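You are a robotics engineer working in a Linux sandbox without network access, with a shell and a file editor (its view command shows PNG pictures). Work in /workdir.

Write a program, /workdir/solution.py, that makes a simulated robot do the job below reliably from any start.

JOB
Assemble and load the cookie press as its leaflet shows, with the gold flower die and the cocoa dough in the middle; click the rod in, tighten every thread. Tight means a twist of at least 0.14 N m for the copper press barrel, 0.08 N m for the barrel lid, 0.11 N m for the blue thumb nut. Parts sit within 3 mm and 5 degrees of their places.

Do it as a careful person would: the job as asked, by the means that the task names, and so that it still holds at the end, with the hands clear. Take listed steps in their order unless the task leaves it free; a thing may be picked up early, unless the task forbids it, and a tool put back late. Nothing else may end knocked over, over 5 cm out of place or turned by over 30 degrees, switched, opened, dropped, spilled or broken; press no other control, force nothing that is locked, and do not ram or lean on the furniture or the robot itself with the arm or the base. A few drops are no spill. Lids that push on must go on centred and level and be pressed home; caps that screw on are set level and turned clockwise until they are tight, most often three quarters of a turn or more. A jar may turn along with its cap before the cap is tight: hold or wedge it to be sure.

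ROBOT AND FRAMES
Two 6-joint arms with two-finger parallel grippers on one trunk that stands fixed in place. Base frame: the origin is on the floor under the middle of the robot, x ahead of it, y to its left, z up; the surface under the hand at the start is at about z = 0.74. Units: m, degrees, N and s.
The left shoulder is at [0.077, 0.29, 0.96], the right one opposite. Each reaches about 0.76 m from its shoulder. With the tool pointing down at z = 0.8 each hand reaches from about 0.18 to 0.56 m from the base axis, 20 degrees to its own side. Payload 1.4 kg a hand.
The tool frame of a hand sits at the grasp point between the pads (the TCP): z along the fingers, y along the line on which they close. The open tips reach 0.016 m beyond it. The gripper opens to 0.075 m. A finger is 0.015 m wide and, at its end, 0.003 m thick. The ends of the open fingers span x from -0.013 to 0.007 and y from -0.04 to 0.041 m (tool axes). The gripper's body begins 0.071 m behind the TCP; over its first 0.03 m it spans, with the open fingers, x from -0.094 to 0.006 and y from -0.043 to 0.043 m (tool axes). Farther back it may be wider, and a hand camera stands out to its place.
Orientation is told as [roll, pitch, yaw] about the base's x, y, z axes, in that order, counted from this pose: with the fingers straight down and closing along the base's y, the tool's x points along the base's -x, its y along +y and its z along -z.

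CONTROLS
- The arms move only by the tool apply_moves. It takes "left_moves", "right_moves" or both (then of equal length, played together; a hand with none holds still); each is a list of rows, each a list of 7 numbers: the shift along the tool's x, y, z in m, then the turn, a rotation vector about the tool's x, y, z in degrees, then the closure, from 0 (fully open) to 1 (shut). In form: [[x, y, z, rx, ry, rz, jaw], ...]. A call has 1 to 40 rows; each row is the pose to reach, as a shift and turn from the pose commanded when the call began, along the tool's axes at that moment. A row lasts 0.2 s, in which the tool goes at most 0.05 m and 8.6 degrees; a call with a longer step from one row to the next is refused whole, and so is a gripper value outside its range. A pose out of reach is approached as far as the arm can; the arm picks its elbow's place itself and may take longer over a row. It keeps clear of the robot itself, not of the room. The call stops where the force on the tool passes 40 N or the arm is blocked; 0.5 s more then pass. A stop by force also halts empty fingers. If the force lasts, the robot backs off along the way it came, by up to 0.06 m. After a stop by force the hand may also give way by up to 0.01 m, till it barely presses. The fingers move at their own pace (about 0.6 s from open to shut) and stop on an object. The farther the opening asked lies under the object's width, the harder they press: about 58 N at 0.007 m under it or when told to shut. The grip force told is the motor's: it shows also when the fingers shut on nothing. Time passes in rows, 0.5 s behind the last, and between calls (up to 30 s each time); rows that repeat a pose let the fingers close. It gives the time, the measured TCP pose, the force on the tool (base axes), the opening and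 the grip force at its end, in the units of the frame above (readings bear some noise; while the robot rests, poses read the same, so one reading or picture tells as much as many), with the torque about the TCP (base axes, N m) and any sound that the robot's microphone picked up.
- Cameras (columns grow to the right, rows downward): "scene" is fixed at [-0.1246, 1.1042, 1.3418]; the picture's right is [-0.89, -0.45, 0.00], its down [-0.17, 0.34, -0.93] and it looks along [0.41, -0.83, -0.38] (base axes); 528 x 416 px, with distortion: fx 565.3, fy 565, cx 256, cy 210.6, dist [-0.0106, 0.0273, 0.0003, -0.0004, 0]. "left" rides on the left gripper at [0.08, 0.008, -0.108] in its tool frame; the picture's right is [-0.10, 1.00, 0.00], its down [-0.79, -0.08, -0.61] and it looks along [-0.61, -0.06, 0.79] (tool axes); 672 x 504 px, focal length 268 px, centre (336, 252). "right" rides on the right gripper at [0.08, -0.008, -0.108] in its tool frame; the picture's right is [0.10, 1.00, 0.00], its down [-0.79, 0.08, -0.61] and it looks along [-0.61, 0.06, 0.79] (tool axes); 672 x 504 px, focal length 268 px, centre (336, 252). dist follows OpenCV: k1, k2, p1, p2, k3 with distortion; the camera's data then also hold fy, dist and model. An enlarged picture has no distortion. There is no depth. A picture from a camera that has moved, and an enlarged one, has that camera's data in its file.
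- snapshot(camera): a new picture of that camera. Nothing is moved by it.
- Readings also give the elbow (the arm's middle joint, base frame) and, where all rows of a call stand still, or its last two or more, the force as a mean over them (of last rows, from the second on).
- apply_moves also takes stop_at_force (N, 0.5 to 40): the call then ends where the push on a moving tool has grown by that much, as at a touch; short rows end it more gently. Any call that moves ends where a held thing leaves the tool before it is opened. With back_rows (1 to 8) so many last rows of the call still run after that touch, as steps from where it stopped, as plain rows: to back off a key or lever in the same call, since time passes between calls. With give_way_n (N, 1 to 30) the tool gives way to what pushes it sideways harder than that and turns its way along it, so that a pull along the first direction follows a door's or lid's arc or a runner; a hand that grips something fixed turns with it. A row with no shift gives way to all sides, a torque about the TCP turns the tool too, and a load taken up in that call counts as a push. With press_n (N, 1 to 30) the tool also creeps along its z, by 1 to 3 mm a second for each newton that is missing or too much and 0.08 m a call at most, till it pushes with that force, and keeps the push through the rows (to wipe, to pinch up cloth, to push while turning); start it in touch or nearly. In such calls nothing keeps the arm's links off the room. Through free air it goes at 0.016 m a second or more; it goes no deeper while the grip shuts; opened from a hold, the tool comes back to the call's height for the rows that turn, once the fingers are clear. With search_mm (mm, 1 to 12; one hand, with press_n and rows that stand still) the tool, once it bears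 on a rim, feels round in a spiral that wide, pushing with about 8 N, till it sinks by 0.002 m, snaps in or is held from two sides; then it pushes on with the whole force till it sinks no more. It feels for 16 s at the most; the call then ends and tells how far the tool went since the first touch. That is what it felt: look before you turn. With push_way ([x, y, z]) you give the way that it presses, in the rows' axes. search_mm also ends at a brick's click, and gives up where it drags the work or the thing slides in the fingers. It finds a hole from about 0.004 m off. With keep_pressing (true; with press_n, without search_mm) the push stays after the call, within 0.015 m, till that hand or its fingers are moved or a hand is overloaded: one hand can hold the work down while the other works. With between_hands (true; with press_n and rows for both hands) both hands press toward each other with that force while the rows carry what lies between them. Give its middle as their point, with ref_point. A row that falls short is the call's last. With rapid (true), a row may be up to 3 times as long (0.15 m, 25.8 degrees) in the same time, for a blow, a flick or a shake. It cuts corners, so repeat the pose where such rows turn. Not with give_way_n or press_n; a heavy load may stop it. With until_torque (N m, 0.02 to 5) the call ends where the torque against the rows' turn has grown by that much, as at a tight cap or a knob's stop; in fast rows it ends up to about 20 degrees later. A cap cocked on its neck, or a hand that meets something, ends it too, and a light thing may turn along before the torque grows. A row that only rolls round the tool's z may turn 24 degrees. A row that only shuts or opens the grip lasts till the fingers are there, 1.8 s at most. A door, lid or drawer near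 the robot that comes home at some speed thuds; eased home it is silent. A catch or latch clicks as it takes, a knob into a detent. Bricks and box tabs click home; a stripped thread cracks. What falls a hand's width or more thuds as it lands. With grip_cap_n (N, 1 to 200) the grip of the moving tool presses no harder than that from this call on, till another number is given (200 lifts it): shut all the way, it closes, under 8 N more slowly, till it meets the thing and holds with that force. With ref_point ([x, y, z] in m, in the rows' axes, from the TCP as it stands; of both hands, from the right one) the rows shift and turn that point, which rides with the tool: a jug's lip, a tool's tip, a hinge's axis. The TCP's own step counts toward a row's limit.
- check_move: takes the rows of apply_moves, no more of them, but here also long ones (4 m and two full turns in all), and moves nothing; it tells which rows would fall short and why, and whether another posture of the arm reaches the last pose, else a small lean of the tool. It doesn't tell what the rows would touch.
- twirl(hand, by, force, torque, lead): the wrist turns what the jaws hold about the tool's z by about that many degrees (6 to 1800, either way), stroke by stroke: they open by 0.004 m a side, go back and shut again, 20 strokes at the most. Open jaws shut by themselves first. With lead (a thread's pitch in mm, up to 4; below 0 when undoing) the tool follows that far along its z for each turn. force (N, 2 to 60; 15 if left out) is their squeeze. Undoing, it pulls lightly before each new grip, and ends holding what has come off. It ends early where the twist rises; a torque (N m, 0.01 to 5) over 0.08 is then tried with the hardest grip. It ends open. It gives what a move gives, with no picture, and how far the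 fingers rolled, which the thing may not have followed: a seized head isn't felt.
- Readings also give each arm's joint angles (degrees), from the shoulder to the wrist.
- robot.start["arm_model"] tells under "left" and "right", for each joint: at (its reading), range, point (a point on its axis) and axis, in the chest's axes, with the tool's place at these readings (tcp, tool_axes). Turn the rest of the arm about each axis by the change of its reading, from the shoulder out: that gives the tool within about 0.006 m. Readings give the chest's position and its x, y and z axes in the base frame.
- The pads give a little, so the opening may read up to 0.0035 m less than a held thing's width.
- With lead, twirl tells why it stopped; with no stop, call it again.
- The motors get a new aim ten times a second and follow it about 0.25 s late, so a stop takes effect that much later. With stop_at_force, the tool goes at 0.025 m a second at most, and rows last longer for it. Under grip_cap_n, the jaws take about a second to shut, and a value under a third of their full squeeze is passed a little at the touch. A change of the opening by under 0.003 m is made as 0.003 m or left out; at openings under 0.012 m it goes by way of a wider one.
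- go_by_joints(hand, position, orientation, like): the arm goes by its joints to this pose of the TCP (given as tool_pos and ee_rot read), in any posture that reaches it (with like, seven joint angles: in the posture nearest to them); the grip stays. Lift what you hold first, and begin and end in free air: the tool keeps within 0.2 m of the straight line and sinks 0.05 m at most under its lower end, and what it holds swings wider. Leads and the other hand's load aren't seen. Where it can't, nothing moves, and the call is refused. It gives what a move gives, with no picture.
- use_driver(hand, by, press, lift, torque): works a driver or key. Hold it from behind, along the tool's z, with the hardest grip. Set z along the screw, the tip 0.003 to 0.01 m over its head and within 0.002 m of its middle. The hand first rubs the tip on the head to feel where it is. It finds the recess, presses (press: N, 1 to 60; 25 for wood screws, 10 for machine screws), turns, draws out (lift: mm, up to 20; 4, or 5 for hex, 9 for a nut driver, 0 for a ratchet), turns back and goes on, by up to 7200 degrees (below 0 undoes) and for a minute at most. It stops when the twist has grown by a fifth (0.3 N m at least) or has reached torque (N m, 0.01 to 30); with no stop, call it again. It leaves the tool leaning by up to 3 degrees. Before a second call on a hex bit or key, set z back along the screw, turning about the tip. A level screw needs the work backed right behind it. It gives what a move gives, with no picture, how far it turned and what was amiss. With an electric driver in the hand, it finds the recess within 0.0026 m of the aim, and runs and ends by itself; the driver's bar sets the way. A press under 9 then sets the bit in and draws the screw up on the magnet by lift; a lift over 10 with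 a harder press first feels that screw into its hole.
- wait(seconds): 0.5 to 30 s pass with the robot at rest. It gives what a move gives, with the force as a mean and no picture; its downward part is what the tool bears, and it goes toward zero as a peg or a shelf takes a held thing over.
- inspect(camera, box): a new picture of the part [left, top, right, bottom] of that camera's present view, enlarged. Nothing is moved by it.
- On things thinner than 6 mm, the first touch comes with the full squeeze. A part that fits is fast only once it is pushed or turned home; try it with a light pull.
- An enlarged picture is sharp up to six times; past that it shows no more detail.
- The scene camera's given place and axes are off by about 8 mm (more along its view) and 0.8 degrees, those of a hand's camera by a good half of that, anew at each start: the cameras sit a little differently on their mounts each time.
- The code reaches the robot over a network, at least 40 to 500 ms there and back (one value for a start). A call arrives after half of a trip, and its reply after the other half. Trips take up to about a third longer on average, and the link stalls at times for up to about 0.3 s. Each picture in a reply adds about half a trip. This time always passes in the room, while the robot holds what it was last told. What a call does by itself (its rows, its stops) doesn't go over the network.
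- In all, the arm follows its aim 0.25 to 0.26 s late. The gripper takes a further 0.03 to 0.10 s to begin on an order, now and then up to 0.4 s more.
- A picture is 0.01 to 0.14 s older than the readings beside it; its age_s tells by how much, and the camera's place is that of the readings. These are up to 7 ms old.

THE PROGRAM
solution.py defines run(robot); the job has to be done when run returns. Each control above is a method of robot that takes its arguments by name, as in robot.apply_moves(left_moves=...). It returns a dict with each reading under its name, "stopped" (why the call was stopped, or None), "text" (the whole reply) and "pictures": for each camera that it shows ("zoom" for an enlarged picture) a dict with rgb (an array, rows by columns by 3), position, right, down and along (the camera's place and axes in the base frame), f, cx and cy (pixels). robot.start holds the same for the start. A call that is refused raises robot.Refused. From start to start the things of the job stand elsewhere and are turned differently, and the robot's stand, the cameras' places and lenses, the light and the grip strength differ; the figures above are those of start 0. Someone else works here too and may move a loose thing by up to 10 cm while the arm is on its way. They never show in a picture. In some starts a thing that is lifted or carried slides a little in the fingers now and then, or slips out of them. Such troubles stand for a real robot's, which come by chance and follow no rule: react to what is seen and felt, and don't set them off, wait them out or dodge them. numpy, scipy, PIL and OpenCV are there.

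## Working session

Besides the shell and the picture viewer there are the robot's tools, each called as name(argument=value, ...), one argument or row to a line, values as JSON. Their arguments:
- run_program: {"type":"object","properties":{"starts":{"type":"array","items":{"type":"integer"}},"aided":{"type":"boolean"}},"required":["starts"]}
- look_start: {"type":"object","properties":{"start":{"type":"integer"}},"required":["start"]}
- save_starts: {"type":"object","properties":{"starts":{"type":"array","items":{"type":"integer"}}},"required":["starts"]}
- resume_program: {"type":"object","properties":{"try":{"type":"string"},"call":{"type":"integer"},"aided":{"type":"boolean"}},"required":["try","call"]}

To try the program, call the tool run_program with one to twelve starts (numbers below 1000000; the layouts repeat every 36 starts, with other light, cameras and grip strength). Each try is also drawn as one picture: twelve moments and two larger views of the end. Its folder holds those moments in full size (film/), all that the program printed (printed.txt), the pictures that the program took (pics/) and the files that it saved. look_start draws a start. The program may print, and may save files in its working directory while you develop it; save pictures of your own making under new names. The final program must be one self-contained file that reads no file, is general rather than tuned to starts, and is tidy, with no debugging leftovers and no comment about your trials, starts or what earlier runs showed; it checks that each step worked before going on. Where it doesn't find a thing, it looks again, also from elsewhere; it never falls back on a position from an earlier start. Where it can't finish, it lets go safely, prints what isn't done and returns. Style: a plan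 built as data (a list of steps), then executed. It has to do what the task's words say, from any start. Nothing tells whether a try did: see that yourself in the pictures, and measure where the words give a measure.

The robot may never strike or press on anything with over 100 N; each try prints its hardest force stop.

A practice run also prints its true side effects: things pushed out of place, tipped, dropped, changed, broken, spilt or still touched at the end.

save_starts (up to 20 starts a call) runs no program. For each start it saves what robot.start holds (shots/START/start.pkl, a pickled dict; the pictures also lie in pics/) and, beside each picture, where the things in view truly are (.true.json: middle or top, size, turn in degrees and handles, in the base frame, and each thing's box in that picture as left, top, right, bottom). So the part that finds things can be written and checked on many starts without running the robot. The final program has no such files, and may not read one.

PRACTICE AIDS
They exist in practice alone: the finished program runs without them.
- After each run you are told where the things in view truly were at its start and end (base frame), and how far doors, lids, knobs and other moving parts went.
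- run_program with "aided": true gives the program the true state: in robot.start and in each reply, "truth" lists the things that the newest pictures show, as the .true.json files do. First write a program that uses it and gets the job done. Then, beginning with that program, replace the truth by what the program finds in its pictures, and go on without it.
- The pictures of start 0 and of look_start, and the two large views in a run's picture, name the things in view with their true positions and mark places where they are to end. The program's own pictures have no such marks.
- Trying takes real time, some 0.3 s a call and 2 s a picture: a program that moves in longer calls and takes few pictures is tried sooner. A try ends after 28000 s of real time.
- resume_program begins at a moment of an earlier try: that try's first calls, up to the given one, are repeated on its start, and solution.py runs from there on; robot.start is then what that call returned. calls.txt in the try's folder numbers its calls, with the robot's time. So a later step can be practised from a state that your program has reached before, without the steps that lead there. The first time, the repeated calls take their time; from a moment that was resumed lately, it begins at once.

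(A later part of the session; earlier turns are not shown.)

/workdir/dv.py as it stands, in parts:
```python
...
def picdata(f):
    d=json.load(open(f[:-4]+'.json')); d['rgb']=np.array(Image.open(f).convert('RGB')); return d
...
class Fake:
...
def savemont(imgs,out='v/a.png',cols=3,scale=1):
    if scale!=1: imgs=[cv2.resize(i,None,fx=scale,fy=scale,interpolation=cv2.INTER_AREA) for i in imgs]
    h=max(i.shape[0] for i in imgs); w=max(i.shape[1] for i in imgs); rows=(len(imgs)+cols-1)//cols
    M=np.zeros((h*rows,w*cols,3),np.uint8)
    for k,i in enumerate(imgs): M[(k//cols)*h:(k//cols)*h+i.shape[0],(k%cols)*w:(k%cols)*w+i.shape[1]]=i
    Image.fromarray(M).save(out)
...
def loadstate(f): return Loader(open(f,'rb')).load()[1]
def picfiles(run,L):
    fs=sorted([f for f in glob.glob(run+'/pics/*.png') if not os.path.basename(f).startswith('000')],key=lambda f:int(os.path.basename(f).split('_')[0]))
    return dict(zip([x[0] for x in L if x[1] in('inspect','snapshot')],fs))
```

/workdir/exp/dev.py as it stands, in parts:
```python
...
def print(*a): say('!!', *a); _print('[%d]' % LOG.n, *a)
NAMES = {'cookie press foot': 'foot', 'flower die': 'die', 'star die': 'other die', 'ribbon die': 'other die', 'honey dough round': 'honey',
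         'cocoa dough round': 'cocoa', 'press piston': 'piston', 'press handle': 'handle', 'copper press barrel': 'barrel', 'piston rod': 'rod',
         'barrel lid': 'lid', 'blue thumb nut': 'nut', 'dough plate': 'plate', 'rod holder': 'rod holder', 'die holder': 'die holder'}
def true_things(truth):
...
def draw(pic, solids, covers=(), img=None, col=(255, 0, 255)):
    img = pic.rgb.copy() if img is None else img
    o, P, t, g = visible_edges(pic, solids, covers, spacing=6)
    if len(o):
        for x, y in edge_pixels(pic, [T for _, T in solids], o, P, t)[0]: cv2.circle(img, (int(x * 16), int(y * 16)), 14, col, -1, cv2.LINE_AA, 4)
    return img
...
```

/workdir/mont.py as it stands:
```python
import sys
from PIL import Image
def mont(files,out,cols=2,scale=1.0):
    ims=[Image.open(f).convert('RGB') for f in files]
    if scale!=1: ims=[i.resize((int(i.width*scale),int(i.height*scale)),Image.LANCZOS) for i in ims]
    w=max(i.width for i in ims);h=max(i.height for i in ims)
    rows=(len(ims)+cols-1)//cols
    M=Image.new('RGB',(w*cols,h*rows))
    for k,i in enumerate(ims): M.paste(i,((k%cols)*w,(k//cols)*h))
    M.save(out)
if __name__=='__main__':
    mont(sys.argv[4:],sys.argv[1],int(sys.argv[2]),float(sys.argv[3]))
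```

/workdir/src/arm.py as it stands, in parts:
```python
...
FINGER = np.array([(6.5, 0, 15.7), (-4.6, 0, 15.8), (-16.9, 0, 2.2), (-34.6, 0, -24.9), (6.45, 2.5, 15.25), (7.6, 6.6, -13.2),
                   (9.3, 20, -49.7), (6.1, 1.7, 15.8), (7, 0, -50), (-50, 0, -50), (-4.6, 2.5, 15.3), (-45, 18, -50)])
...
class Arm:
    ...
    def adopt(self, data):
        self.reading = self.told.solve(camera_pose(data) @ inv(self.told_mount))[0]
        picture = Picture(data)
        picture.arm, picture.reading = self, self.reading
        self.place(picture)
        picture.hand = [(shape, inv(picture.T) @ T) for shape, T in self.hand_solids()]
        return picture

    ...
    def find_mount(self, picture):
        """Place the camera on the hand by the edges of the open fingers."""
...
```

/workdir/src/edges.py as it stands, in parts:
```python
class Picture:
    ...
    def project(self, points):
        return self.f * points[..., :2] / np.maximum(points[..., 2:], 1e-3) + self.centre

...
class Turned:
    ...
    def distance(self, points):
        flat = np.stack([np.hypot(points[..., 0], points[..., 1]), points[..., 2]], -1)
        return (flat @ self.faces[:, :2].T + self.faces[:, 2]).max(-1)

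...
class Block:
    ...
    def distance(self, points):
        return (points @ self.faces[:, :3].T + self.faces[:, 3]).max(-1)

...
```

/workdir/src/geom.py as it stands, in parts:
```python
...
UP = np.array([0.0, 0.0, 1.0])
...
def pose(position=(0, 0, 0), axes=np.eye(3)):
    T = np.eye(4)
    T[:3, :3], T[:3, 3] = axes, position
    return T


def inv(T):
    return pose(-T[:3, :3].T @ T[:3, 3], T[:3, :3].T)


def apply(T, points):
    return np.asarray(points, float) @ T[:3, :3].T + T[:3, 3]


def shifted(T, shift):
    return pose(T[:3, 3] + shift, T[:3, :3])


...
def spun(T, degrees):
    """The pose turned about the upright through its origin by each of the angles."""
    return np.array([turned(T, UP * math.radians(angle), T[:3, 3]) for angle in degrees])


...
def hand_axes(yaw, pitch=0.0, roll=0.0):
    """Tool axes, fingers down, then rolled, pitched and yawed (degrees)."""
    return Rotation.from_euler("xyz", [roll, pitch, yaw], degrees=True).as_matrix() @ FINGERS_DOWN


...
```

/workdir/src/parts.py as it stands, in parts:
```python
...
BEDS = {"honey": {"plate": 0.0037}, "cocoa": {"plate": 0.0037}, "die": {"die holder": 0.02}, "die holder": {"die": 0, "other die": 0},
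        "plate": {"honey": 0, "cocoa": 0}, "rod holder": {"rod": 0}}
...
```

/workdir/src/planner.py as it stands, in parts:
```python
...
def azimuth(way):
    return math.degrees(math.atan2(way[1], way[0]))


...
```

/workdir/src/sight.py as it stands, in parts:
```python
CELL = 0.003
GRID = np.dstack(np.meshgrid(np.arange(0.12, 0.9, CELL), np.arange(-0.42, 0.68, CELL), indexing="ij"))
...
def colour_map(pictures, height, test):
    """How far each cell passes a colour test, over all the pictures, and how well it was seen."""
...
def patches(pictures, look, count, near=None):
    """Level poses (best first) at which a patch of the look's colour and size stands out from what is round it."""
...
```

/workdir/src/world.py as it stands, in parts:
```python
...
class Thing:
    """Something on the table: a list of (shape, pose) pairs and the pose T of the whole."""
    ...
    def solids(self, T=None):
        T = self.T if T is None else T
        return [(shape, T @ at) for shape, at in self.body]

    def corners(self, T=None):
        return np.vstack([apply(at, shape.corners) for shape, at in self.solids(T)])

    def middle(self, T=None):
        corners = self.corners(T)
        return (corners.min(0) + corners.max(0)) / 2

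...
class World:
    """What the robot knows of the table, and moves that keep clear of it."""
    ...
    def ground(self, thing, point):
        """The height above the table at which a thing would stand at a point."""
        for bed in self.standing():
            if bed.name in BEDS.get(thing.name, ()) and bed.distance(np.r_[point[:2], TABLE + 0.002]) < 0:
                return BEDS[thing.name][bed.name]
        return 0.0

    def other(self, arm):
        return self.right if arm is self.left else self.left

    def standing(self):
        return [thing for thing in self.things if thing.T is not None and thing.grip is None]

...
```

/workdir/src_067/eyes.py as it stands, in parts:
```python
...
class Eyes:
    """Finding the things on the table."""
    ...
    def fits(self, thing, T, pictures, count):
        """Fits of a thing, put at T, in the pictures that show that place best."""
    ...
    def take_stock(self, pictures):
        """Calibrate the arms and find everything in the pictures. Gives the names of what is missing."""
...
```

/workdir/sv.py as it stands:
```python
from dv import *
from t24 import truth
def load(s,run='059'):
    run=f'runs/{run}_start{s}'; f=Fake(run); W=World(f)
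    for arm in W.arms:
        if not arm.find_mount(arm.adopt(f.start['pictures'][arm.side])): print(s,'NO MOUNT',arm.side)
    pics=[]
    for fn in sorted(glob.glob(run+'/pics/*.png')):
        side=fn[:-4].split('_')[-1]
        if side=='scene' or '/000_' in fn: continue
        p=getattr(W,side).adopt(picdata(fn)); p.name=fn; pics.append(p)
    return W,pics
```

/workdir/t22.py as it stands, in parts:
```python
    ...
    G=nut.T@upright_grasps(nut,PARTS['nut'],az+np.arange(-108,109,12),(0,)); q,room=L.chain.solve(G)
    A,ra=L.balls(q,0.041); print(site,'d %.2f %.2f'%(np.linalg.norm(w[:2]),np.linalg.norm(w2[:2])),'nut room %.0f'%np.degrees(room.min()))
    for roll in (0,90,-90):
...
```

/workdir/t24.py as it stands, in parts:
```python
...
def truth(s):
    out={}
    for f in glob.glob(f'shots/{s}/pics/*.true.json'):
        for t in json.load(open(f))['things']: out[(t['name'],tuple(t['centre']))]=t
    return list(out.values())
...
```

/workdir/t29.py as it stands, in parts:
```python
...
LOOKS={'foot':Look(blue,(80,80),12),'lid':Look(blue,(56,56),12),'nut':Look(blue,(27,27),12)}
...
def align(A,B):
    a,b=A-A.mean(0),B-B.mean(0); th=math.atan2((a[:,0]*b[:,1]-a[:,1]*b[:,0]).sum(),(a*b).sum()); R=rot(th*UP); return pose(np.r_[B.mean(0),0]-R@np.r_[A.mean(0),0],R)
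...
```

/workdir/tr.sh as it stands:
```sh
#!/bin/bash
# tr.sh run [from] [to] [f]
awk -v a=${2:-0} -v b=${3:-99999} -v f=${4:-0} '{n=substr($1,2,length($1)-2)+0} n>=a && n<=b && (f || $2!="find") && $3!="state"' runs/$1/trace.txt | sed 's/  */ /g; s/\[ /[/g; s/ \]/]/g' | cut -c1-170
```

```bash
cd /workdir && cat > t51.py <<'E'
from dv import *
h=spatial.ConvexHull(FINGER); rng=np.random.default_rng(0)
P=np.vstack([rng.dirichlet([.4]*3,800)@FINGER[s] for s in h.simplices])/1000
lid=Thing('lid',pose(0.1245*UP))
for ht,back,op in ((.16,.006,.026),(.158,.008,.022),(.157,.009,.022),(.157,.009,.02)):
  for lean in (80,86,92):
    T=pose(ht*UP,hand_axes(0,-lean))@pose([0,0,-back]); row=[]
    for ang in (0,20,30,40,45,60,75,90):
        H=Thing('handle',spun(pose(.191*UP),[ang])[0])
        row.append(min(H.distance(apply(T,(P+[0,w/2,0])*[1,s,1])).min() for s in(1,-1) for w in(op,.016,.01))*1000)
    print(ht,back,op,lean,np.array(row),'lid %.1f'%(1000*lid.distance(apply(T,P+[0,.005,0])).min()))
E
python3 t51.py; grep -h -A3 "step 15" runs/071_start{8,9,10,12}/trace.txt | cut -c1-150
```

```text
0.16 0.006 0.026 80 [-5.   -5.98 -5.98 -5.98 -5.98 -2.2   0.78  2.69] lid 5.1
0.16 0.006 0.026 86 [-5.   -5.99 -5.99 -5.09 -3.79  0.44  3.11  4.73] lid 6.0
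0.16 0.006 0.026 92 [-4.79 -5.01 -3.98 -1.78 -0.6   3.11  5.3   6.89] lid 5.8
0.158 0.008 0.022 80 [-5.   -6.   -6.   -5.97 -4.76  0.01  2.89  4.54] lid 3.5
0.158 0.008 0.022 86 [-5.   -5.99 -5.25 -2.87 -1.6   2.71  5.24  6.72] lid 4.2
0.158 0.008 0.022 92 [-3.32 -3.12 -1.75  0.61  1.74  5.46  7.54  8.96] lid 3.9
0.157 0.009 0.022 80 [-5.   -6.   -5.99 -5.38 -3.94  0.87  3.72  5.44] lid 2.6
0.157 0.009 0.022 86 [-5.   -5.98 -4.35 -2.06 -0.67  3.59  6.19  7.72] lid 3.2
0.157 0.009 0.022 92 [-2.41 -2.09 -0.72  1.47  2.75  6.41  8.57 10.  ] lid 3.0
0.157 0.009 0.02 80 [-5.   -6.   -5.99 -5.26 -3.57  1.13  3.81  5.44] lid 2.6
0.157 0.009 0.02 86 [-5.   -5.98 -4.14 -1.84 -0.42  3.93  6.23  7.72] lid 3.2
0.157 0.009 0.02 92 [-2.41 -2.13 -0.57  1.66  2.88  6.6   8.61 10.  ] lid 3.0
[684] == step 15 screw nut
[688]   find foot sup 0.88 seen 450 shift [0.19 1.86 4.78] turn [ 0.67 -0.26 -0.  ]
[690]   find foot sup 0.85 seen 431 shift [ 1.79 -2.87  1.55] turn [0.2  0.09 0.  ]
[695]   find foot sup 0.74 seen 750 shift [-1.5  -4.77 -1.6 ] turn [-0.9   0.19 -0.  ]
--
[692] == step 15 screw nut
[696]   find foot sup 0.79 seen 424 shift [ 2.18  3.94 -0.17] turn [ 0.5  -0.25 -0.  ]
[699]   find foot sup 0.81 seen 414 shift [ 1.7  -2.43  0.95] turn [-0.   -0.18 -0.  ]
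[706]   find foot sup 0.75 seen 547 shift [-4.14 -3.56 -0.49] turn [-0.55  0.38  0.  ]
--
[628] == step 15 screw nut
[632]   find foot sup 0.83 seen 432 shift [2.13 1.81 4.88] turn [ 0.92 -0.18  0.  ]
[634]   find foot sup 0.83 seen 446 shift [ 1.3  -3.01  1.82] turn [0.28 0.1  0.  ]
[639]   find foot sup 0.46 seen 289 shift [-1.1  -2.47 -0.01] turn [0.12 0.13 0.  ]
--
[626] == step 15 screw nut
[630]   find foot sup 0.84 seen 448 shift [1.81 2.58 3.42] turn [ 0.68 -0.4  -0.  ]
[632]   find foot sup 0.86 seen 431 shift [ 1.01 -1.77  1.29] turn [0.35 0.03 0.  ]
[637]   find foot sup 0.59 seen 628 shift [-2.29 -5.3  -2.58] turn [-0.63  0.42  0.01]
```

```bash
cd /workdir && ./tr.sh 072_start22 330 480 1 | head -60; ls runs/072_start22/film
```

```text
[334] lower from 141.6 to 124.6 reached 125.5 off [1.75 -0.24] tilt 0.3 F [1.9 0.5 0.1]
[338] find foot sup 0.90 seen 193 shift [-2.15 -0.58 -0.23] turn [0.06 0.01 -0.]
[339] find honey sup 0.88 seen 107 shift [1.71 -0.39 1.03] turn [0.06 0.29 0.]
[339] in_place honey True [1.68 0.06 79.85] tilt 0.3
[339] == step 8 insert piston
[341] find piston sup 0.89 seen 438 shift [1.7 -1.89 -1.45] turn [0.11 0.14 0.]
[345] find piston sup 0.92 seen 381 shift [0.01 0.02 -0.56] turn [0.09 0.05 -0.]
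[351] find piston sup 0.88 seen 339 shift [-0.18 0.6 0.76] turn [-0.06 0.13 -0.]
[351] take piston left cost 2.0 lean 0 w 16.9 f 27.0 grip err [1.43 -0.12 0.42] [-0.3 0.19 0.27]
[353] find piston sup 0.87 seen 339 shift [-0.01 -0.02 0.01] turn [-0.08 0.01 0.]
[354] find foot sup 0.90 seen 871 shift [0.81 0.12 -0.08] turn [-0.1 0.11 0.]
[356] find piston sup 0.91 seen 339 shift [-0.01 0.01 0.] turn [0.01 0.04 0.]
[366] lower from 141.1 to 120.1 reached 119.2 off [-0.31 -0.35] tilt 0.1 F [0.9 -0.3 0.]
[369] find foot sup 0.91 seen 798 shift [-0.35 -0.09 1.27] turn [0. 0.02 0.]
[370] find piston sup 0.94 seen 292 shift [-0.38 -0.62 -0.11] turn [0.06 0.22 -0.]
[370] in_place piston True [-0.23 -0.69 108.12] tilt 0.1
[370] == step 9 insert rod
[372] find rod sup 0.24 seen 152 shift [-11.73 2.1 0.03] turn [-0.02 -0.05 -0.01]
[373] find rod sup 0.27 seen 143 shift [-12.47 8.06 0.06] turn [-0.05 -0.02 0.03]
[373] !! insert rod: the rod is not where it was
[402] find rod sup 0.22 seen 168 shift [-8.54 0.67 -0.11] turn [0.08 0.06 -0.01]
[403] find rod sup 0.26 seen 146 shift [-6.67 -17.37 0.74] turn [0.03 0.03 -0.]
[403] !! insert rod: the rod is not where it was
[431] find rod sup 0.23 seen 166 shift [-8.72 8.7 -0.48] turn [-0.03 -0.04 0.02]
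[432] find rod sup 0.22 seen 176 shift [-11.58 7.73 -2.26] turn [-0.06 -0.09 0.02]
[432] !! insert rod: the rod is not where it was
[459] find rod sup 0.20 seen 147 shift [-0.73 -9.6 -1.26] turn [-0.02 -0.03 0.02]
[460] find rod sup 0.27 seen 145 shift [-12.15 -18.44 -2.49] turn [0.02 -0.01 0.01]
[460] !! insert rod: the rod is not where it was
00_0s.png
01_31s.png
02_63s.png
03_135s.png
04_171s.png
05_226s.png
06_283s.png
07_351s.png
08_433s.png
09_598s.png
10_758s.png
11_913s.png
```

```bash
cd /workdir && ls runs/071_start8 | grep -v "^fit_\|^state_"; ls runs/071_start8/film; cat runs/071_start8/printed.txt | tail -30; for s in 8 9 10 12; do grep -h "read_square" runs/071_start$s/trace.txt; done
```

```text
calls.txt
film
film.png
log.pkl
pics
printed.txt
solution.py
trace.txt
00_0s.png
01_50s.png
02_101s.png
03_162s.png
04_233s.png
05_346s.png
06_475s.png
07_654s.png
08_893s.png
09_1048s.png
10_1225s.png
11_1367s.png
[330] insert honey: the honey is not where it was
[868] done t 1367 real 2285
[595]   read_square yaw 29.3
[610]   read_square yaw 29.1
[637]   read_square yaw 59.4
[582]   read_square yaw 28.2
[557]   read_square yaw 19.3
```

```bash
cd /workdir && python3 mont.py v/a.png 3 0.8 runs/072_start22/fit_372.jpg runs/072_start22/fit_402.jpg runs/072_start22/film/0[3-8]*.png runs/072_start22/film/09*.png
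```

```text
(no output)
```

View /workdir/v/a.png

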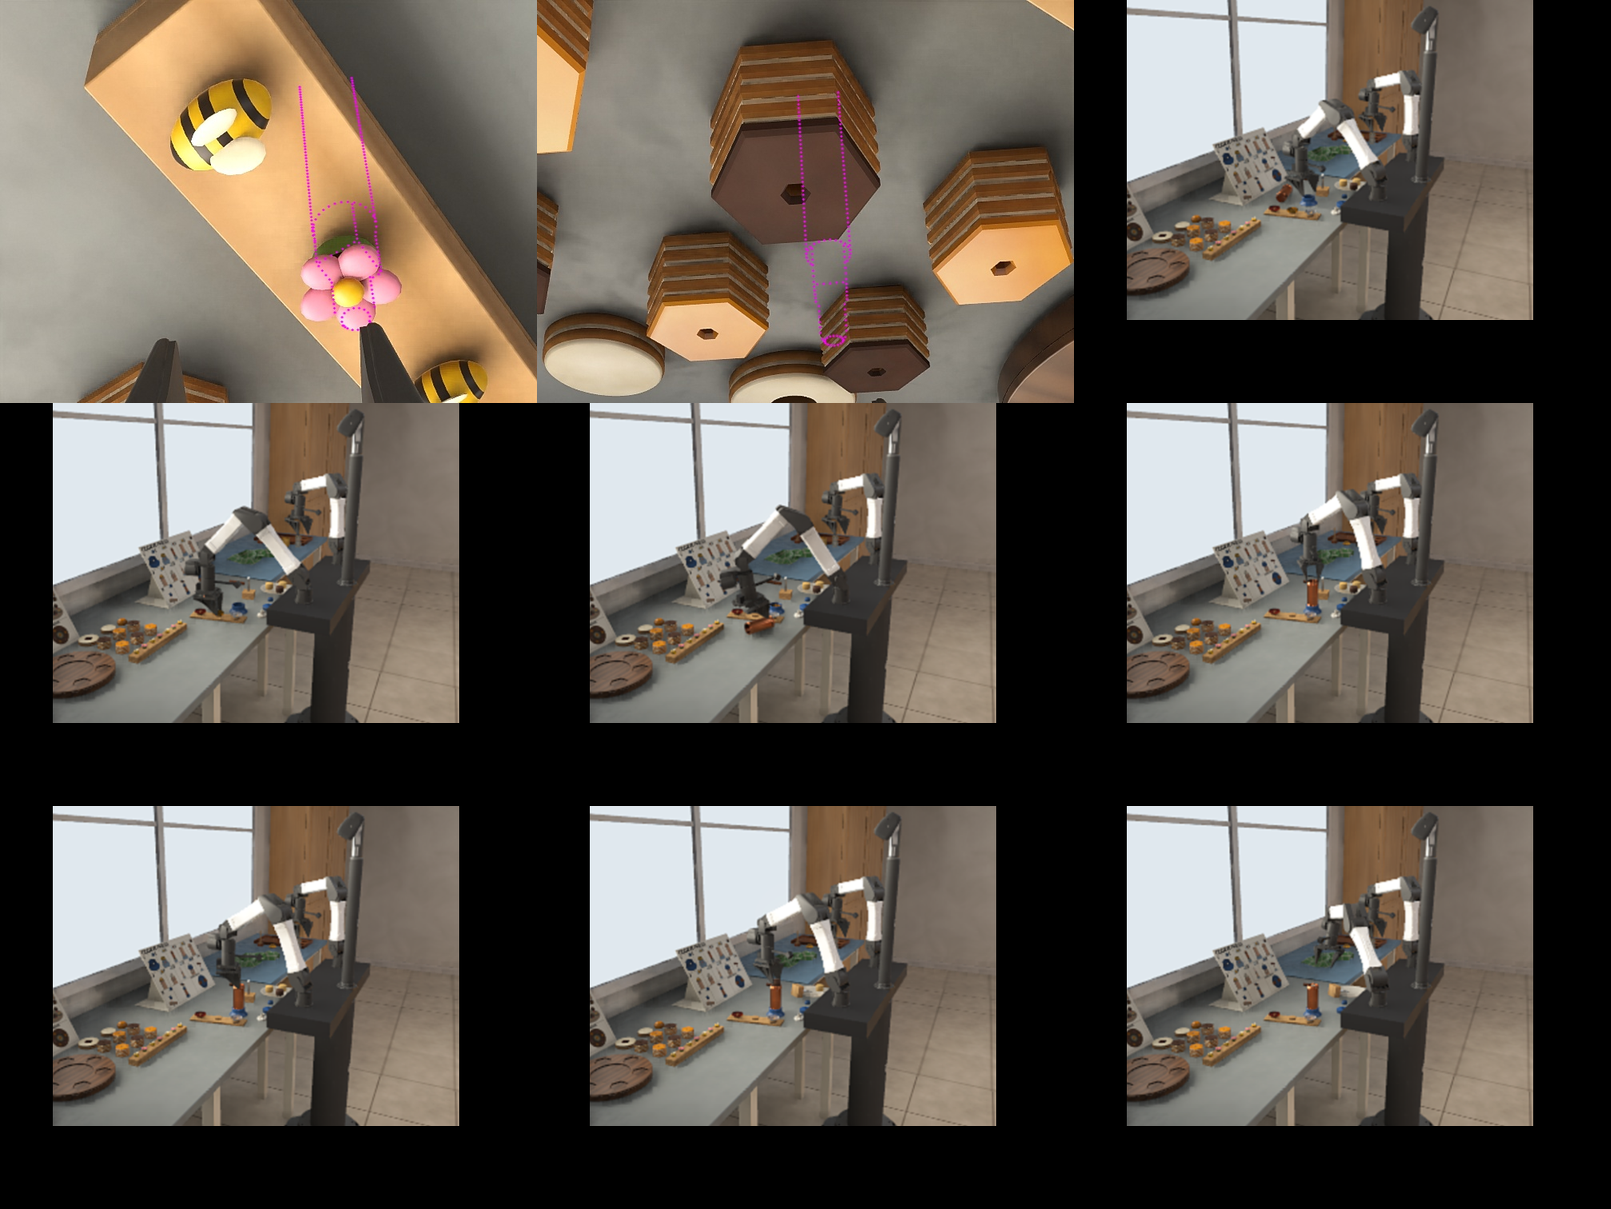

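```bash
cd /workdir && cat t32.py t24.py | head -70; python3 - <<'E'
from dv import *
job=loadstate('runs/072_start22/state_01.pkl')
for t in job.world.things: print(t.name, t.middle()*1000, np.ptp(t.corners(),axis=0)*1000)
E
ls -d runs/07* runs/069* runs/068* runs/067*
```

```text
from sv import *
from t29 import align
os.makedirs('cal',exist_ok=True)
ims=[]
for s in map(int,sys.argv[1:]):
    t0=time.time(); W,pics=load(s); tr=true_things(truth(s)); E=Eyes(W); miss=E.take_stock(pics)
    pairs=[(m,min((t for t in tr if t.name==m.name),key=lambda t:np.linalg.norm(t.middle()-m.middle()))) for m in W.things if any(t.name==m.name for t in tr)]
    pairs=[(m,t) for m,t in pairs if m.name!='other die' or np.linalg.norm(m.middle()-t.middle())<0.05]
    X=align(np.array([t.middle()[:2] for m,t in pairs]),np.array([m.middle()[:2] for m,t in pairs]))
    err={m.name:np.linalg.norm(apply(X,t.middle())[:2]-m.middle()[:2])*1000 for m,t in pairs}
    ang={m.name:math.degrees(wrap(angle_about(UP,(X@t.T)[:3,a],m.T[:3,a]),per)) for m,t in pairs for n,a,per in (('barrel',2,2*math.pi),('handle',0,math.pi),('rod holder',0,math.pi/2)) if m.name==n}
    print(s,'%.0fs'%(time.time()-t0),miss,{k:round(v) for k,v in err.items() if v>1.9},{k:round(v) for k,v in ang.items()},(X[:2,3]*1000).round(),np.degrees(W.left.offsets).round(1))
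    pickle.dump(dict(errors=[a.errors for a in W.arms],things=[(t.name,t.T) for t in W.things],true={W.things.index(m):t.middle() for m,t in pairs},mounts=[a.mount for a in W.arms],table=W.table,clutter=[t.body[0][0].corners for t in W.things if t.name=='clutter']),open(f'cal/{s}.pkl','wb'))
    im=np.dstack([(200*colour_map(pics,0.0,bare)[0]).astype(np.uint8)]*3)
    for t in W.things:
        c=t.corners(); c=c[c[:,2]<0.741] if t.name=='clutter' else c
        cv2.polylines(im,[cv2.convexHull(np.int32((c[:,:2]-GRID[0,0])/CELL)[:,::-1].copy())],True,(0,255,0) if t.name!='clutter' else (255,0,0) if t.corners()[:,2].max()>0.9 else (255,160,0))
    im[np.abs(W.inside(GRID))<0.002]=(0,100,255); ims.append(im[::-1,::-1])
savemont(ims,cols=4)
from dv import *
def truth(s):
    out={}
    for f in glob.glob(f'shots/{s}/pics/*.true.json'):
        for t in json.load(open(f))['things']: out[(t['name'],tuple(t['centre']))]=t
    return list(out.values())
COL={'foot':(0,60,220),'lid':(0,160,255),'nut':(0,0,120),'die':(230,190,0),'barrel':(220,100,30),'handle':(90,40,20),'piston':(120,120,120),'rod':(255,0,255),'honey':(220,180,120),'cocoa':(60,30,0)}
if __name__=='__main__':
  imgs=[]
  for s in range(36):
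    img=np.full((220,250,3),255,np.uint8); P=lambda x,y:np.int32(np.c_[(0.68-np.asarray(y))*225,(0.98-np.asarray(x))*225])
    for b in (0.3,-0.3):
        for r in (0.35,0.5,0.65): cv2.circle(img,tuple(P(0.06,b)[0].tolist()),int(r*225),(225,225,225),1)
    for t in truth(s):
        n=NAMES.get(t['name']); c=t['centre']; sz=t['size']
        if n=='barrel': sz=[0.112,0.05]
        a=math.radians(t['yaw']); R=np.array([[math.cos(a),-math.sin(a)],[math.sin(a),math.cos(a)]])
        col=COL.get(n,(0,170,0) if n else (255,0,0))
        if n in('foot','lid','nut','die','piston','honey','cocoa','plate','other die','rod'): cv2.circle(img,tuple(P(*c[:2])[0].tolist()),max(2,int(sz[0]*112)),col,-1 if n in COL else 1)
        else:
            p=rectangle(*sz[:2])@R.T+c[:2]; (cv2.fillPoly(img,[P(*p.T)],col) if n in COL else cv2.polylines(img,[P(*p.T)],True,col))
    cv2.putText(img,str(s),(2,14),0,0.5,(0,0,0)); cv2.rectangle(img,(0,0),(249,219),(0,0,0)); imgs.append(img)
  savemont(imgs,cols=6)
die holder [399.95 355.78 746.  ] [243.27 106.74  12.  ]
die [399.1  356.12 763.4 ] [46.04 46.71  6.8 ]
other die [320.66 339.7  763.4 ] [46.04 46.71  6.8 ]
other die [476.84 371.94 763.4 ] [46.04 46.71  6.8 ]
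plate [313.72 -86.18 745.5 ] [166.   157.88  11.  ]
cocoa [286.75 -55.08 758.55] [39.   37.13 29.7 ]
honey [353.81 -79.61 758.55] [39.   37.22 29.7 ]
honey [ 299.26 -125.18  758.55] [39.   37.09 29.7 ]
foot [400.96 203.94 756.5 ] [80.   76.11 33.  ]
lid [250.37 163.17 751.15] [56.4  53.67 22.3 ]
nut [283.6   68.01 748.4 ] [25.2  23.97 16.8 ]
barrel [530.68 199.77 766.35] [ 72.39 119.94  52.98]
rod holder [465.31 532.38 756.  ] [56.1 56.1 32. ]
rod [465.31 532.38 795.  ] [10.    9.52 94.  ]
handle [538.69 -85.91 746.  ] [88.02 20.42 12.  ]
piston [242.56 255.52 753.  ] [41. 39. 26.]
clutter [411.38  75.   762.5 ] [90.75 60.   45.  ]
clutter [492.38 621.   762.5 ] [ 84.75 102.    45.  ]
clutter [582.38 624.   762.5 ] [96.75 78.   45.  ]
clutter [693.38 630.   762.5 ] [144.75  84.    45.  ]
clutter [699.38 324.   762.5 ] [96.75 90.   45.  ]
clutter [736.88  18.   762.5 ] [123.75  78.    45.  ]
clutter [714.38 201.   762.5 ] [54.75 24.   45.  ]
clutter [738.38 591.   762.5 ] [72.75 48.   45.  ]
clutter [828.38 186.   762.5 ] [174.75 330.    45.  ]
clutter [781.88 339.   762.5 ] [63.75 48.   45.  ]
clutter [843.38  33.   762.5 ] [54.75 30.   45.  ]
runs/067_start1
runs/067_start2
runs/067_start3
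runs/067_start4
runs/067_start5
runs/067_start6
runs/068_start5
runs/069_start5
runs/070_start10
runs/070_start11
runs/070_start12
runs/070_start13
runs/070_start14
runs/070_start15
runs/070_start16
runs/070_start17
runs/070_start18
runs/070_start7
runs/070_start8
runs/070_start9
runs/071_start10
runs/071_start11
runs/071_start12
runs/071_start13
runs/071_start14
runs/071_start15
runs/071_start8
runs/071_start9
runs/072_start11
runs/072_start14
runs/072_start16
runs/072_start17
runs/072_start18
runs/072_start19
runs/072_start20
runs/072_start21
runs/072_start22
```

```bash
cd /workdir && cat sv.py; cat t29.py | head -12; python3 - <<'E'
from dv import *
from t24 import truth
import collections
# where do the job's things lie in the 36 layouts
R=collections.defaultdict(list)
for s in range(36):
    for t in truth(s):
        R[NAMES.get(t['name'],'~'+t['name'])].append(t['centre'])
for n,c in R.items(): c=np.array(c); print(n,len(c),c.min(0),c.max(0))
E
```

```text
from dv import *
from t24 import truth
def load(s,run='059'):
    run=f'runs/{run}_start{s}'; f=Fake(run); W=World(f)
    for arm in W.arms:
        if not arm.find_mount(arm.adopt(f.start['pictures'][arm.side])): print(s,'NO MOUNT',arm.side)
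    pics=[]
    for fn in sorted(glob.glob(run+'/pics/*.png')):
        side=fn[:-4].split('_')[-1]
        if side=='scene' or '/000_' in fn: continue
        p=getattr(W,side).adopt(picdata(fn)); p.name=fn; pics.append(p)
    return W,pics
from sv import *
class Look:
    def __init__(s,colour,size,height,apart=1): s.colour,s.size,s.height,s.apart=colour,np.array(size)/1000,height/1000,apart
blue=lambda r,b,l: over(b-r,0.5)
LOOKS={'foot':Look(blue,(80,80),12),'lid':Look(blue,(56,56),12),'nut':Look(blue,(27,27),12)}
def stage1(W,pics):
    S=[]
    for n,look in LOOKS.items():
        th=Thing(n,PARTS[n].shapes); rows=[]
        for p in pics:
            for T,sc in patches([p],look,2):
                th.T=T; way=unit(T[:3,3]-p.T[:3,3]); d=np.linalg.norm(T[:3,3]-p.T[:3,3]); side=unit(np.cross(way,UP))
foot 36 [ 0.29 -0.14  0.76] [0.67 0.26 0.76]
die 36 [0.33 0.18 0.76] [0.58 0.46 0.76]
honey 72 [ 0.28 -0.23  0.76] [0.52 0.03 0.76]
cocoa 36 [ 0.28 -0.16  0.76] [0.46 0.07 0.76]
piston 36 [0.23 0.   0.75] [0.69 0.43 0.75]
handle 36 [ 0.32 -0.2   0.75] [0.71 0.25 0.75]
barrel 36 [0.29 0.   0.77] [0.68 0.5  0.77]
rod 36 [ 0.4  -0.11  0.8 ] [0.67 0.11 0.8 ]
lid 36 [0.23 0.01 0.75] [0.65 0.41 0.75]
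nut 36 [ 0.21 -0.2   0.75] [0.63 0.33 0.75]
plate 35 [ 0.31 -0.2   0.75] [0.48 0.03 0.75]
other die 67 [0.25 0.19 0.76] [0.6  0.48 0.76]
rod holder 30 [ 0.4  -0.11  0.76] [0.67 0.11 0.76]
die holder 35 [0.33 0.23 0.75] [0.58 0.46 0.75]
~sugar bee 9 [0.49 0.41 0.76] [0.59 0.56 0.76]
~sugar flower 3 [0.49 0.46 0.76] [0.59 0.6  0.76]
```

```bash
cd /workdir && cat > sv2.py <<'E'
from dv import *
from t24 import truth
from t29 import align
RUNS={1:'067',2:'067',3:'067',4:'067',5:'067',6:'067',7:'070',**{k:'071' for k in range(8,16)},**{k:'072' for k in range(16,23)}}
def load(s,run=None):
    run=f'runs/{run or RUNS[s]}_start{s}'; f=Fake(run); W=World(f)
    for arm in W.arms:
        if not arm.find_mount(arm.adopt(f.start['pictures'][arm.side])): print(s,'NO MOUNT',arm.side)
    n1=int([l for l in open(run+'/trace.txt') if 'state 01' in l][0].split(']')[0][1:])
    pics=[]
    for n,fn in picfiles(run,f.L).items():
        side=fn[:-4].split('_')[-1]
        if n>n1 or side not in('left','right'): continue
        p=getattr(W,side).adopt(picdata(fn)); p.name=fn; pics.append(p)
    return W,pics
def score(W,s):
    tr=true_things(truth(s%36))
    if not any(t.name=='rod holder' for t in tr): tr+=[Thing('rod holder',shifted(t.T,-.008*UP)) for t in tr if t.name=='rod']
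    pairs=[(m,min((t for t in tr if t.name==m.name),key=lambda t:np.linalg.norm(t.middle()-m.middle()))) for m in W.things if any(t.name==m.name for t in tr)]
    near=[(m,t) for m,t in pairs if np.linalg.norm(m.middle()-t.middle())<0.04]
    X=align(np.array([t.middle()[:2] for m,t in near]),np.array([m.middle()[:2] for m,t in near]))
    return {m.name:round(e) for m,t in pairs for e in [np.linalg.norm(apply(X,t.middle())[:2]-m.middle()[:2])*1000] if e>2.5 and m.name!='other die'}
E
cat > t52.py <<'E'
from sv2 import *
_f=Eyes.fits
def search(self,thing,pictures,near=None):
    look=LOOKS[thing.name]; before=thing.T; rows=[]
    taken = [other for other in self.world.standing() if other is not thing and other.name not in BEDS.get(thing.name, ())]
    if before is None:
      for T,sc in patches(pictures,look,10,near):
        if any(other.distance(T[:3, 3] + look.height * UP) < 0.004 for other in taken): continue
        m=max(np.mean([fit.merit for _,fit in self.fits(thing,shifted(T@lie,self.world.ground(thing,T[:3,3])*UP),pictures,5)] or 0) for lie in look.lies)
        rows.append('%.2f+%.2f(%.2f,%.2f)'%(m,0.2*sc,*T[:2,3]))
      thing.T=before
      OUT.append((thing.name,rows))
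    return _s(self,thing,pictures,near)
_s=Eyes.search; Eyes.search=search
for s in map(int,sys.argv[1:]):
    OUT=[]; W,pics=load(s); miss=Eyes(W).take_stock(pics); print(s,len(pics),miss,score(W,s))
    for n,rows in OUT:
        rows.sort(key=lambda r:-eval(r.split('(')[0])); print('   ',n,*rows[:3])
E
time python3 t52.py 22 21
```

```text
22 24 [] {'rod holder': 465, 'rod': 465}
    die holder 0.69+0.16(0.40,0.35) 0.41+0.14(0.47,0.62) 0.35+0.08(0.57,0.68)
    plate 0.94+0.15(0.31,-0.09) 0.46+0.06(0.53,0.68) 0.35+0.09(0.72,0.13)
    cocoa 0.97+0.18(0.29,-0.05)
    honey 0.88+0.19(0.30,-0.13) 0.86+0.19(0.35,-0.08)
    honey 0.88+0.19(0.30,-0.13)
    foot 0.77+0.14(0.40,0.20) 0.32+0.11(0.25,0.16) 0.28+0.07(0.70,0.03)
    lid 0.78+0.20(0.25,0.17) 0.26+0.09(0.68,0.03) 0.19+0.06(0.74,0.02)
    nut 0.90+0.18(0.28,0.07) 0.34+0.13(0.67,0.04)
    barrel 0.72+0.15(0.53,0.20) 0.48+0.05(0.44,0.37) 0.38+0.05(0.55,0.62)
    rod holder 0.47+0.11(0.47,0.53) 0.46+0.11(0.62,0.68) 0.48+0.09(0.47,0.63)
    handle 0.83+0.17(0.53,-0.09) 0.53+0.09(0.64,0.62) 0.45+0.10(0.46,0.60)
    piston 0.78+0.10(0.24,0.26) 0.48+0.09(0.73,0.67) 0.11+0.06(0.21,0.20)
21 24 [] {}
    die holder 0.63+0.15(0.43,0.30) 0.38+0.14(0.60,0.54) 0.38+0.10(0.60,0.65)
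    plate 0.82+0.14(0.44,-0.15) 0.29+0.07(0.86,0.20) 0.25+0.08(0.82,0.03)
    cocoa 0.94+0.17(0.42,-0.11) 0.50+0.04(0.47,-0.14) 0.39+0.03(0.41,-0.18)
    honey 0.88+0.18(0.43,-0.18) 0.85+0.18(0.49,-0.14)
    honey 0.85+0.18(0.49,-0.14)
    foot 0.70+0.15(0.55,0.06) 0.26+0.11(0.36,0.10) 0.22+0.05(0.79,-0.05)
    lid 0.70+0.20(0.36,0.09) 0.21+0.06(0.77,-0.04) 0.21+0.04(0.38,0.20)
    nut 0.85+0.16(0.38,0.20)
    barrel 0.79+0.15(0.44,0.18) 0.40+0.05(0.48,0.29) 0.36+0.08(0.77,0.61)
    rod holder 0.80+0.12(0.66,0.02) 0.47+0.08(0.68,0.68) 0.40+0.12(0.59,0.46)
    handle 0.80+0.16(0.59,-0.09) 0.42+0.08(0.58,0.52) 0.38+0.09(0.58,0.47)
    piston 0.69+0.11(0.33,-0.01) 0.41+0.10(0.84,0.58) 0.13+0.07(0.31,0.13)
real	0m43.479s
user	0m44.882s
sys	0m0.144s
```

```bash
cd /workdir && cat > t53.py <<'E'
from sv2 import *
s=int(sys.argv[1]); W,pics=load(s); E=Eyes(W); E.take_stock(pics)
look=LOOKS['rod holder']; sh,w=colour_map(pics,look.height,look.colour)
im=np.dstack([(255*sh.clip(0,1)).astype(np.uint8)]*3)
for T,sc in patches(pics,look,14): print(T[:2,3],'%.2f'%sc); cv2.circle(im,tuple(np.int32((T[:2,3]-GRID[0,0])/CELL)[::-1].tolist()),3,(255,0,0))
tr=[t for t in true_things(truth(s)) if t.name=='rod'][0]; print(tr.T[:3,3])
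crops=[]
for p in pics:
    px=p.project(apply(inv(p.T),tr.T[:3,3]+0.02*UP))
    if 30<px[0]<640 and 30<px[1]<470 and apply(inv(p.T),tr.T[:3,3])[2]>0: crops.append(cv2.resize(cv2.getRectSubPix(p.rgb,(130,130),tuple(map(float,px))),(260,260)))
savemont([cv2.resize(im[::-1,::-1],(260,260))]+crops[:11],cols=6)
E
python3 t53.py 22
```

```text
[0.39 0.07] 0.81
[ 0.35 -0.08] 0.55
[ 0.3  -0.12] 0.55
[0.47 0.53] 0.55
[0.62 0.68] 0.53
[0.63 0.59] 0.47
[0.46 0.63] 0.46
[0.43 0.36] 0.45
[0.37 0.34] 0.43
[0.55 0.59] 0.43
[0.47 0.57] 0.40
[0.54 0.68] 0.37
[0.46 0.66] 0.36
[ 0.29 -0.05] 0.34
[0.4  0.06 0.75]
```

View /workdir/v/a.png

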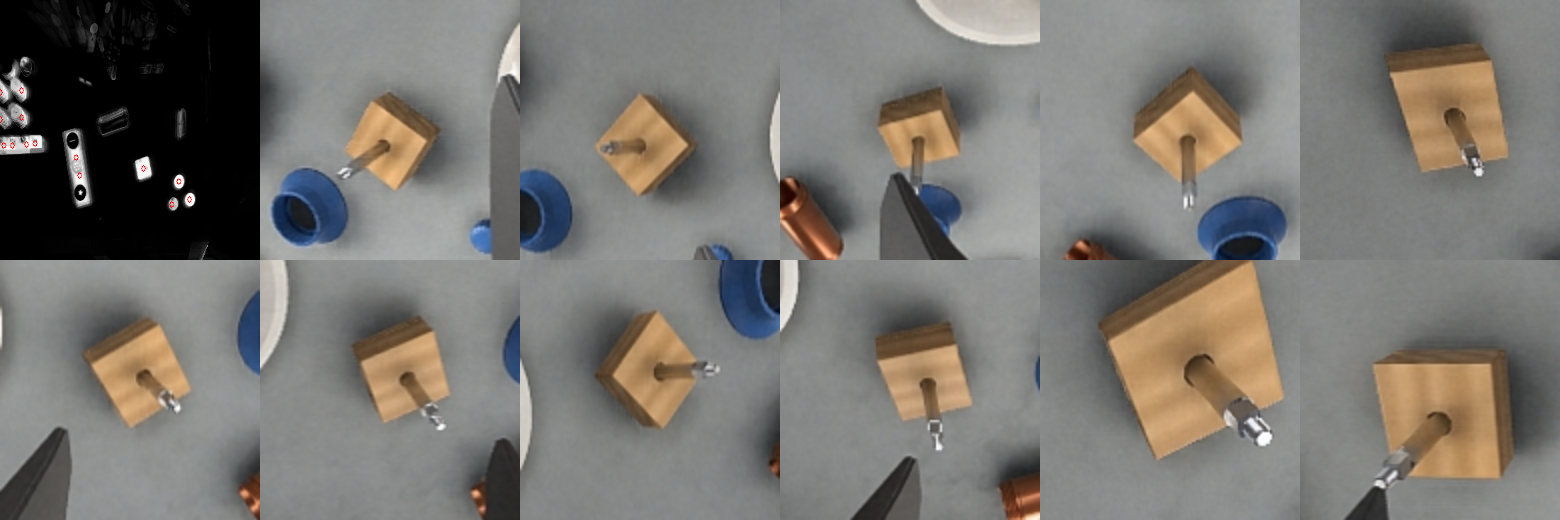

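```bash
cd /workdir && cat > t54.py <<'E'
from sv2 import *
s=int(sys.argv[1]); W,pics=load(s); E=Eyes(W); E.take_stock(pics)
W.things=[t for t in W.things if t.name not in('clutter','rod','rod holder')]
look=LOOKS['rod holder']; th=Thing('rod holder'); T,sc=patches(pics,look,1)[0]; print(T[:3,3]*1000)
ims=[]
for lie in look.lies:
    for p,f in E.fits(th,T@lie,pics,5):
        print('%.2f %.2f'%(f.merit,f.support),f.T[:3,3]*1000,'%.0f'%azimuth(f.T[:3,0]))
        im=draw(p,th.solids(inv(p.T)@f.T)); px=p.project(apply(inv(p.T),T[:3,3]+0.02*UP)); ims.append(cv2.resize(cv2.getRectSubPix(im,(150,150),tuple(map(float,px))),(260,260)))
savemont(ims,cols=5)
E
python3 t54.py 22; sed -n 150,270p src/edges.py
```

```text
[393.  72. 740.]
0.32 0.33 [395.    74.23 739.3 ] 5
0.23 0.24 [394.24  69.99 740.11] 2
0.32 0.33 [390.83  73.65 740.67] 1
0.30 0.33 [389.39  68.85 737.96] 2
0.46 0.49 [396.35  72.18 739.17] 11
0.31 0.32 [390.54  75.88 739.9 ] 30
0.26 0.32 [398.94  77.66 737.27] 26
0.31 0.32 [393.36  67.66 739.81] 29
0.34 0.39 [394.36  80.18 739.8 ] 28
0.33 0.38 [397.33  78.85 739.84] 30
0.19 0.22 [391.09  65.53 740.06] 59
0.11 0.16 [387.61  79.22 739.16] 59
0.20 0.26 [385.81  77.62 738.77] 59
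0.12 0.16 [391.16  65.91 739.32] 56
0.24 0.29 [384.14  72.22 739.03] 60


def prism(plan, bottom, top, marks=(), uprights=False, floor=True):
    """An upright block over a convex plan; marks are further outlines on its top."""
    loops = [np.c_[loop, np.full(len(loop), z)] for loop, z in [(plan, bottom), (plan, top)] + [(m, top) for m in marks]]
    lines = [pair for loop in loops[0 if floor else 1:] for pair in zip(loop, np.roll(loop, -1, 0))]
    return Block(np.vstack(loops[:2]), lines + (list(zip(loops[0], loops[1])) if uprights else []))


def visible_edges(picture, solids, covers=(), spacing=5.0):
    """Edge points of (shape, pose) pairs that the picture shows: (owner, point, tangent, group)."""
    found = []
    for k, (shape, T) in enumerate(solids):
        points, tangents, groups = shape.outline(inv(T)[:3, 3], spacing * max(T[2, 3], 0.03) / picture.f)
        seen = apply(T, points)
        keep = np.flatnonzero(picture.shows(picture.project(seen)) & (seen[:, 2] > 0.02))
        for other, place in list(solids) + list(covers):
            back = inv(place)
            keep = keep[~other.hides(apply(back, seen[keep]), back[:3, 3])]
        found.append((np.full(len(keep), k), points[keep], tangents[keep], groups[keep]))
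    return [np.concatenate(column) for column in zip(*found)]


def edge_pixels(picture, poses, owner, points, tangents):
    """Where edge points fall in the picture, and their normals there."""
    T = np.asarray(poses)[owner]
    seen = np.einsum("nij,nj->ni", T[:, :3, :3], points) + T[:, :3, 3]
    pixels = picture.project(seen)
    along = picture.project(seen + 1e-4 * np.einsum("nij,nj->ni", T[:, :3, :3], tangents)) - pixels
    return pixels, unit(np.stack([along[:, 1], -along[:, 0] + 1e-12], 1))


def nearest_edges(picture, pixels, normals, reach):
    """Offset of the likeliest edge along each normal, and how sure it is (0 to 1)."""
    steps, strength = picture.contrast(pixels, normals, reach + 1)
    left, middle, right = strength[:, :-2], strength[:, 1:-1], strength[:, 2:]
    peak = (middle >= left) & (middle > right)
    merit = np.where(peak, middle / (middle + 12) * np.exp(-0.5 * (steps[1:-1] / (0.7 * reach)) ** 2), 0)
    best = merit.argmax(1)
    rows = np.arange(len(best))
    l, m, r = left[rows, best], middle[rows, best], right[rows, best]
    offset = steps[1:-1][best] + 0.25 * (l - r) / np.minimum(l - 2 * m + r, -1e-6)
    sure = np.clip((m - 1.6 * picture.grain) / (2 * picture.grain + 3), 0, 1) * (merit[rows, best] > 0)
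    offset = np.where(sure > 0, offset, 0)
    return offset, sure * picture.shows(pixels + offset[:, None] * normals)


class Fit:
    """A pose found in a picture. support is the share of the expected edges that are there."""

    def __init__(self, T, support, seen, doubt):
        self.T, self.support, self.seen, self.doubt = T, support, seen, doubt
        self.merit = support - 0.006 * doubt


def likely_shifts(picture, solids, covers, frame, spread, count):
    """Shifts (in the frame's axes) at which the outline of the solids matches the picture best."""
    poses = [T for _, T in solids]
    owner, points, tangents, _ = visible_edges(picture, solids, covers, 3.0)
    if len(owner) < 12:
        return []
    few = np.linspace(0, len(owner) - 1, min(len(owner), 140)).astype(int)
    owner, points, tangents = owner[few], points[few], tangents[few]
    pixels, normals = edge_pixels(picture, poses, owner, points, tangents)
    ways = np.stack([normals[:, 0] ** 2 - normals[:, 1] ** 2, 2 * normals[:, 0] * normals[:, 1]], 1)
    seen = np.einsum("nij,nj->ni", np.array(poses)[owner, :3, :3], points) + np.array(poses)[owner, :3, 3]
    motion = np.stack([picture.project(seen + 1e-4 * axis * s) - pixels for axis, s in zip(frame[:3, :3].T, spread)], -1) / 1e-4
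    rates, axes = np.linalg.eigh(np.einsum("nik,nil->kl", motion, motion) / len(motion))
    rates = np.sqrt(np.maximum(rates, 1e-9))
    step = max(1.5, 3 * rates.max() / 16)
    grid = [np.linspace(-3, 3, 2 * n + 1) if n else np.zeros(1) for n in np.rint(3 * rates / step).astype(int)]
    tries = np.stack(np.meshgrid(*grid, indexing="ij"), -1).reshape(-1, 3)
    tries = tries[np.sum(tries ** 2, 1) <= 9.5]
    shifts = tries @ axes.T * spread
    field = cv2.GaussianBlur(picture.edge_ways(), (0, 0), 0.55 * step) * max(1.0, step / 3)
    at = picture.project(seen + (shifts @ frame[:3, :3].T)[:, None])
    score = np.einsum("tnk,nk->t", picture.sample(field, at), ways) / len(ways) - 0.005 * np.sum(tries ** 2, 1)
    best = []
    while len(best) < count and score.max() > -1:
        k = score.argmax()
        best.append((shifts[k], step))
        score[np.linalg.norm((tries - tries[k]) * rates, axis=1) < 2.5 * step] = -2
    return best


def locate(picture, body, guess, frame, spread, covers=(), count=3):
    """Fit a rigid body, a list of (shape, pose), to the picture's edges.

    guess is its likely pose; spread gives how far it may be off along and about the axes of frame."""
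    spread = np.asarray(spread, float)

    def placed(x):
        T = frame @ pose(x[:3], rot(x[3:])) @ inv(frame) @ guess
        return T, [(shape, T @ at) for shape, at in body]

    fits = []
    for shift, step in likely_shifts(picture, placed(np.zeros(6))[1], covers, frame, spread[:3], count):
        x = np.r_[shift, np.zeros(3)]
        reaches = [int(r) for r in np.rint(np.geomspace(max(2 * step, 2 + picture.zoom), 2, 7))] + [2, 2]
        for k, reach in enumerate(reaches):
            T, solids = placed(x)
            poses = [at for _, at in solids]
            if k in (0, 4):
                owner, points, tangents, _ = visible_edges(picture, solids, covers, 3.0)
            if len(owner) < 12:
                break
            pixels, normals = edge_pixels(picture, poses, owner, points, tangents)
            offset, sure = nearest_edges(picture, pixels, normals, reach)
            weight = sure / (1 + (offset / (0.3 * reach)) ** 2)
            seen = np.einsum("nij,nj->ni", np.array(poses)[owner, :3, :3], points) + np.array(poses)[owner, :3, 3]
            pull = np.c_[normals, -np.sum(normals * seen[:, :2], 1) / seen[:, 2]] * picture.f / seen[:, 2:]
            J = np.hstack([pull @ frame[:3, :3], np.cross(seen - apply(frame, x[:3]), pull) @ frame[:3, :3]])
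            noise = (0.2 * reach) ** 2 + (6e-5 * picture.f / seen[:, 2].mean()) ** 2
            weight = weight / noise * min(0.5, 60 / len(weight))
            H = J.T @ (weight[:, None] * J) + np.diag(spread ** -2)
            x = x + np.linalg.solve(H, J.T @ (weight * offset) - x / spread ** 2)
        else:
            near = math.hypot(0.85, 1.8e-4 * picture.f / seen[:, 2].mean())
            support = np.mean(sure * np.exp(-0.5 * (offset / near) ** 2))
            fits.append(Fit(placed(x)[0], support, 3.0 * len(owner) * seen[:, 2].mean() / picture.f, np.sum((x / spread) ** 2)))
    return max(fits, key=lambda fit: fit.merit, default=None)
```

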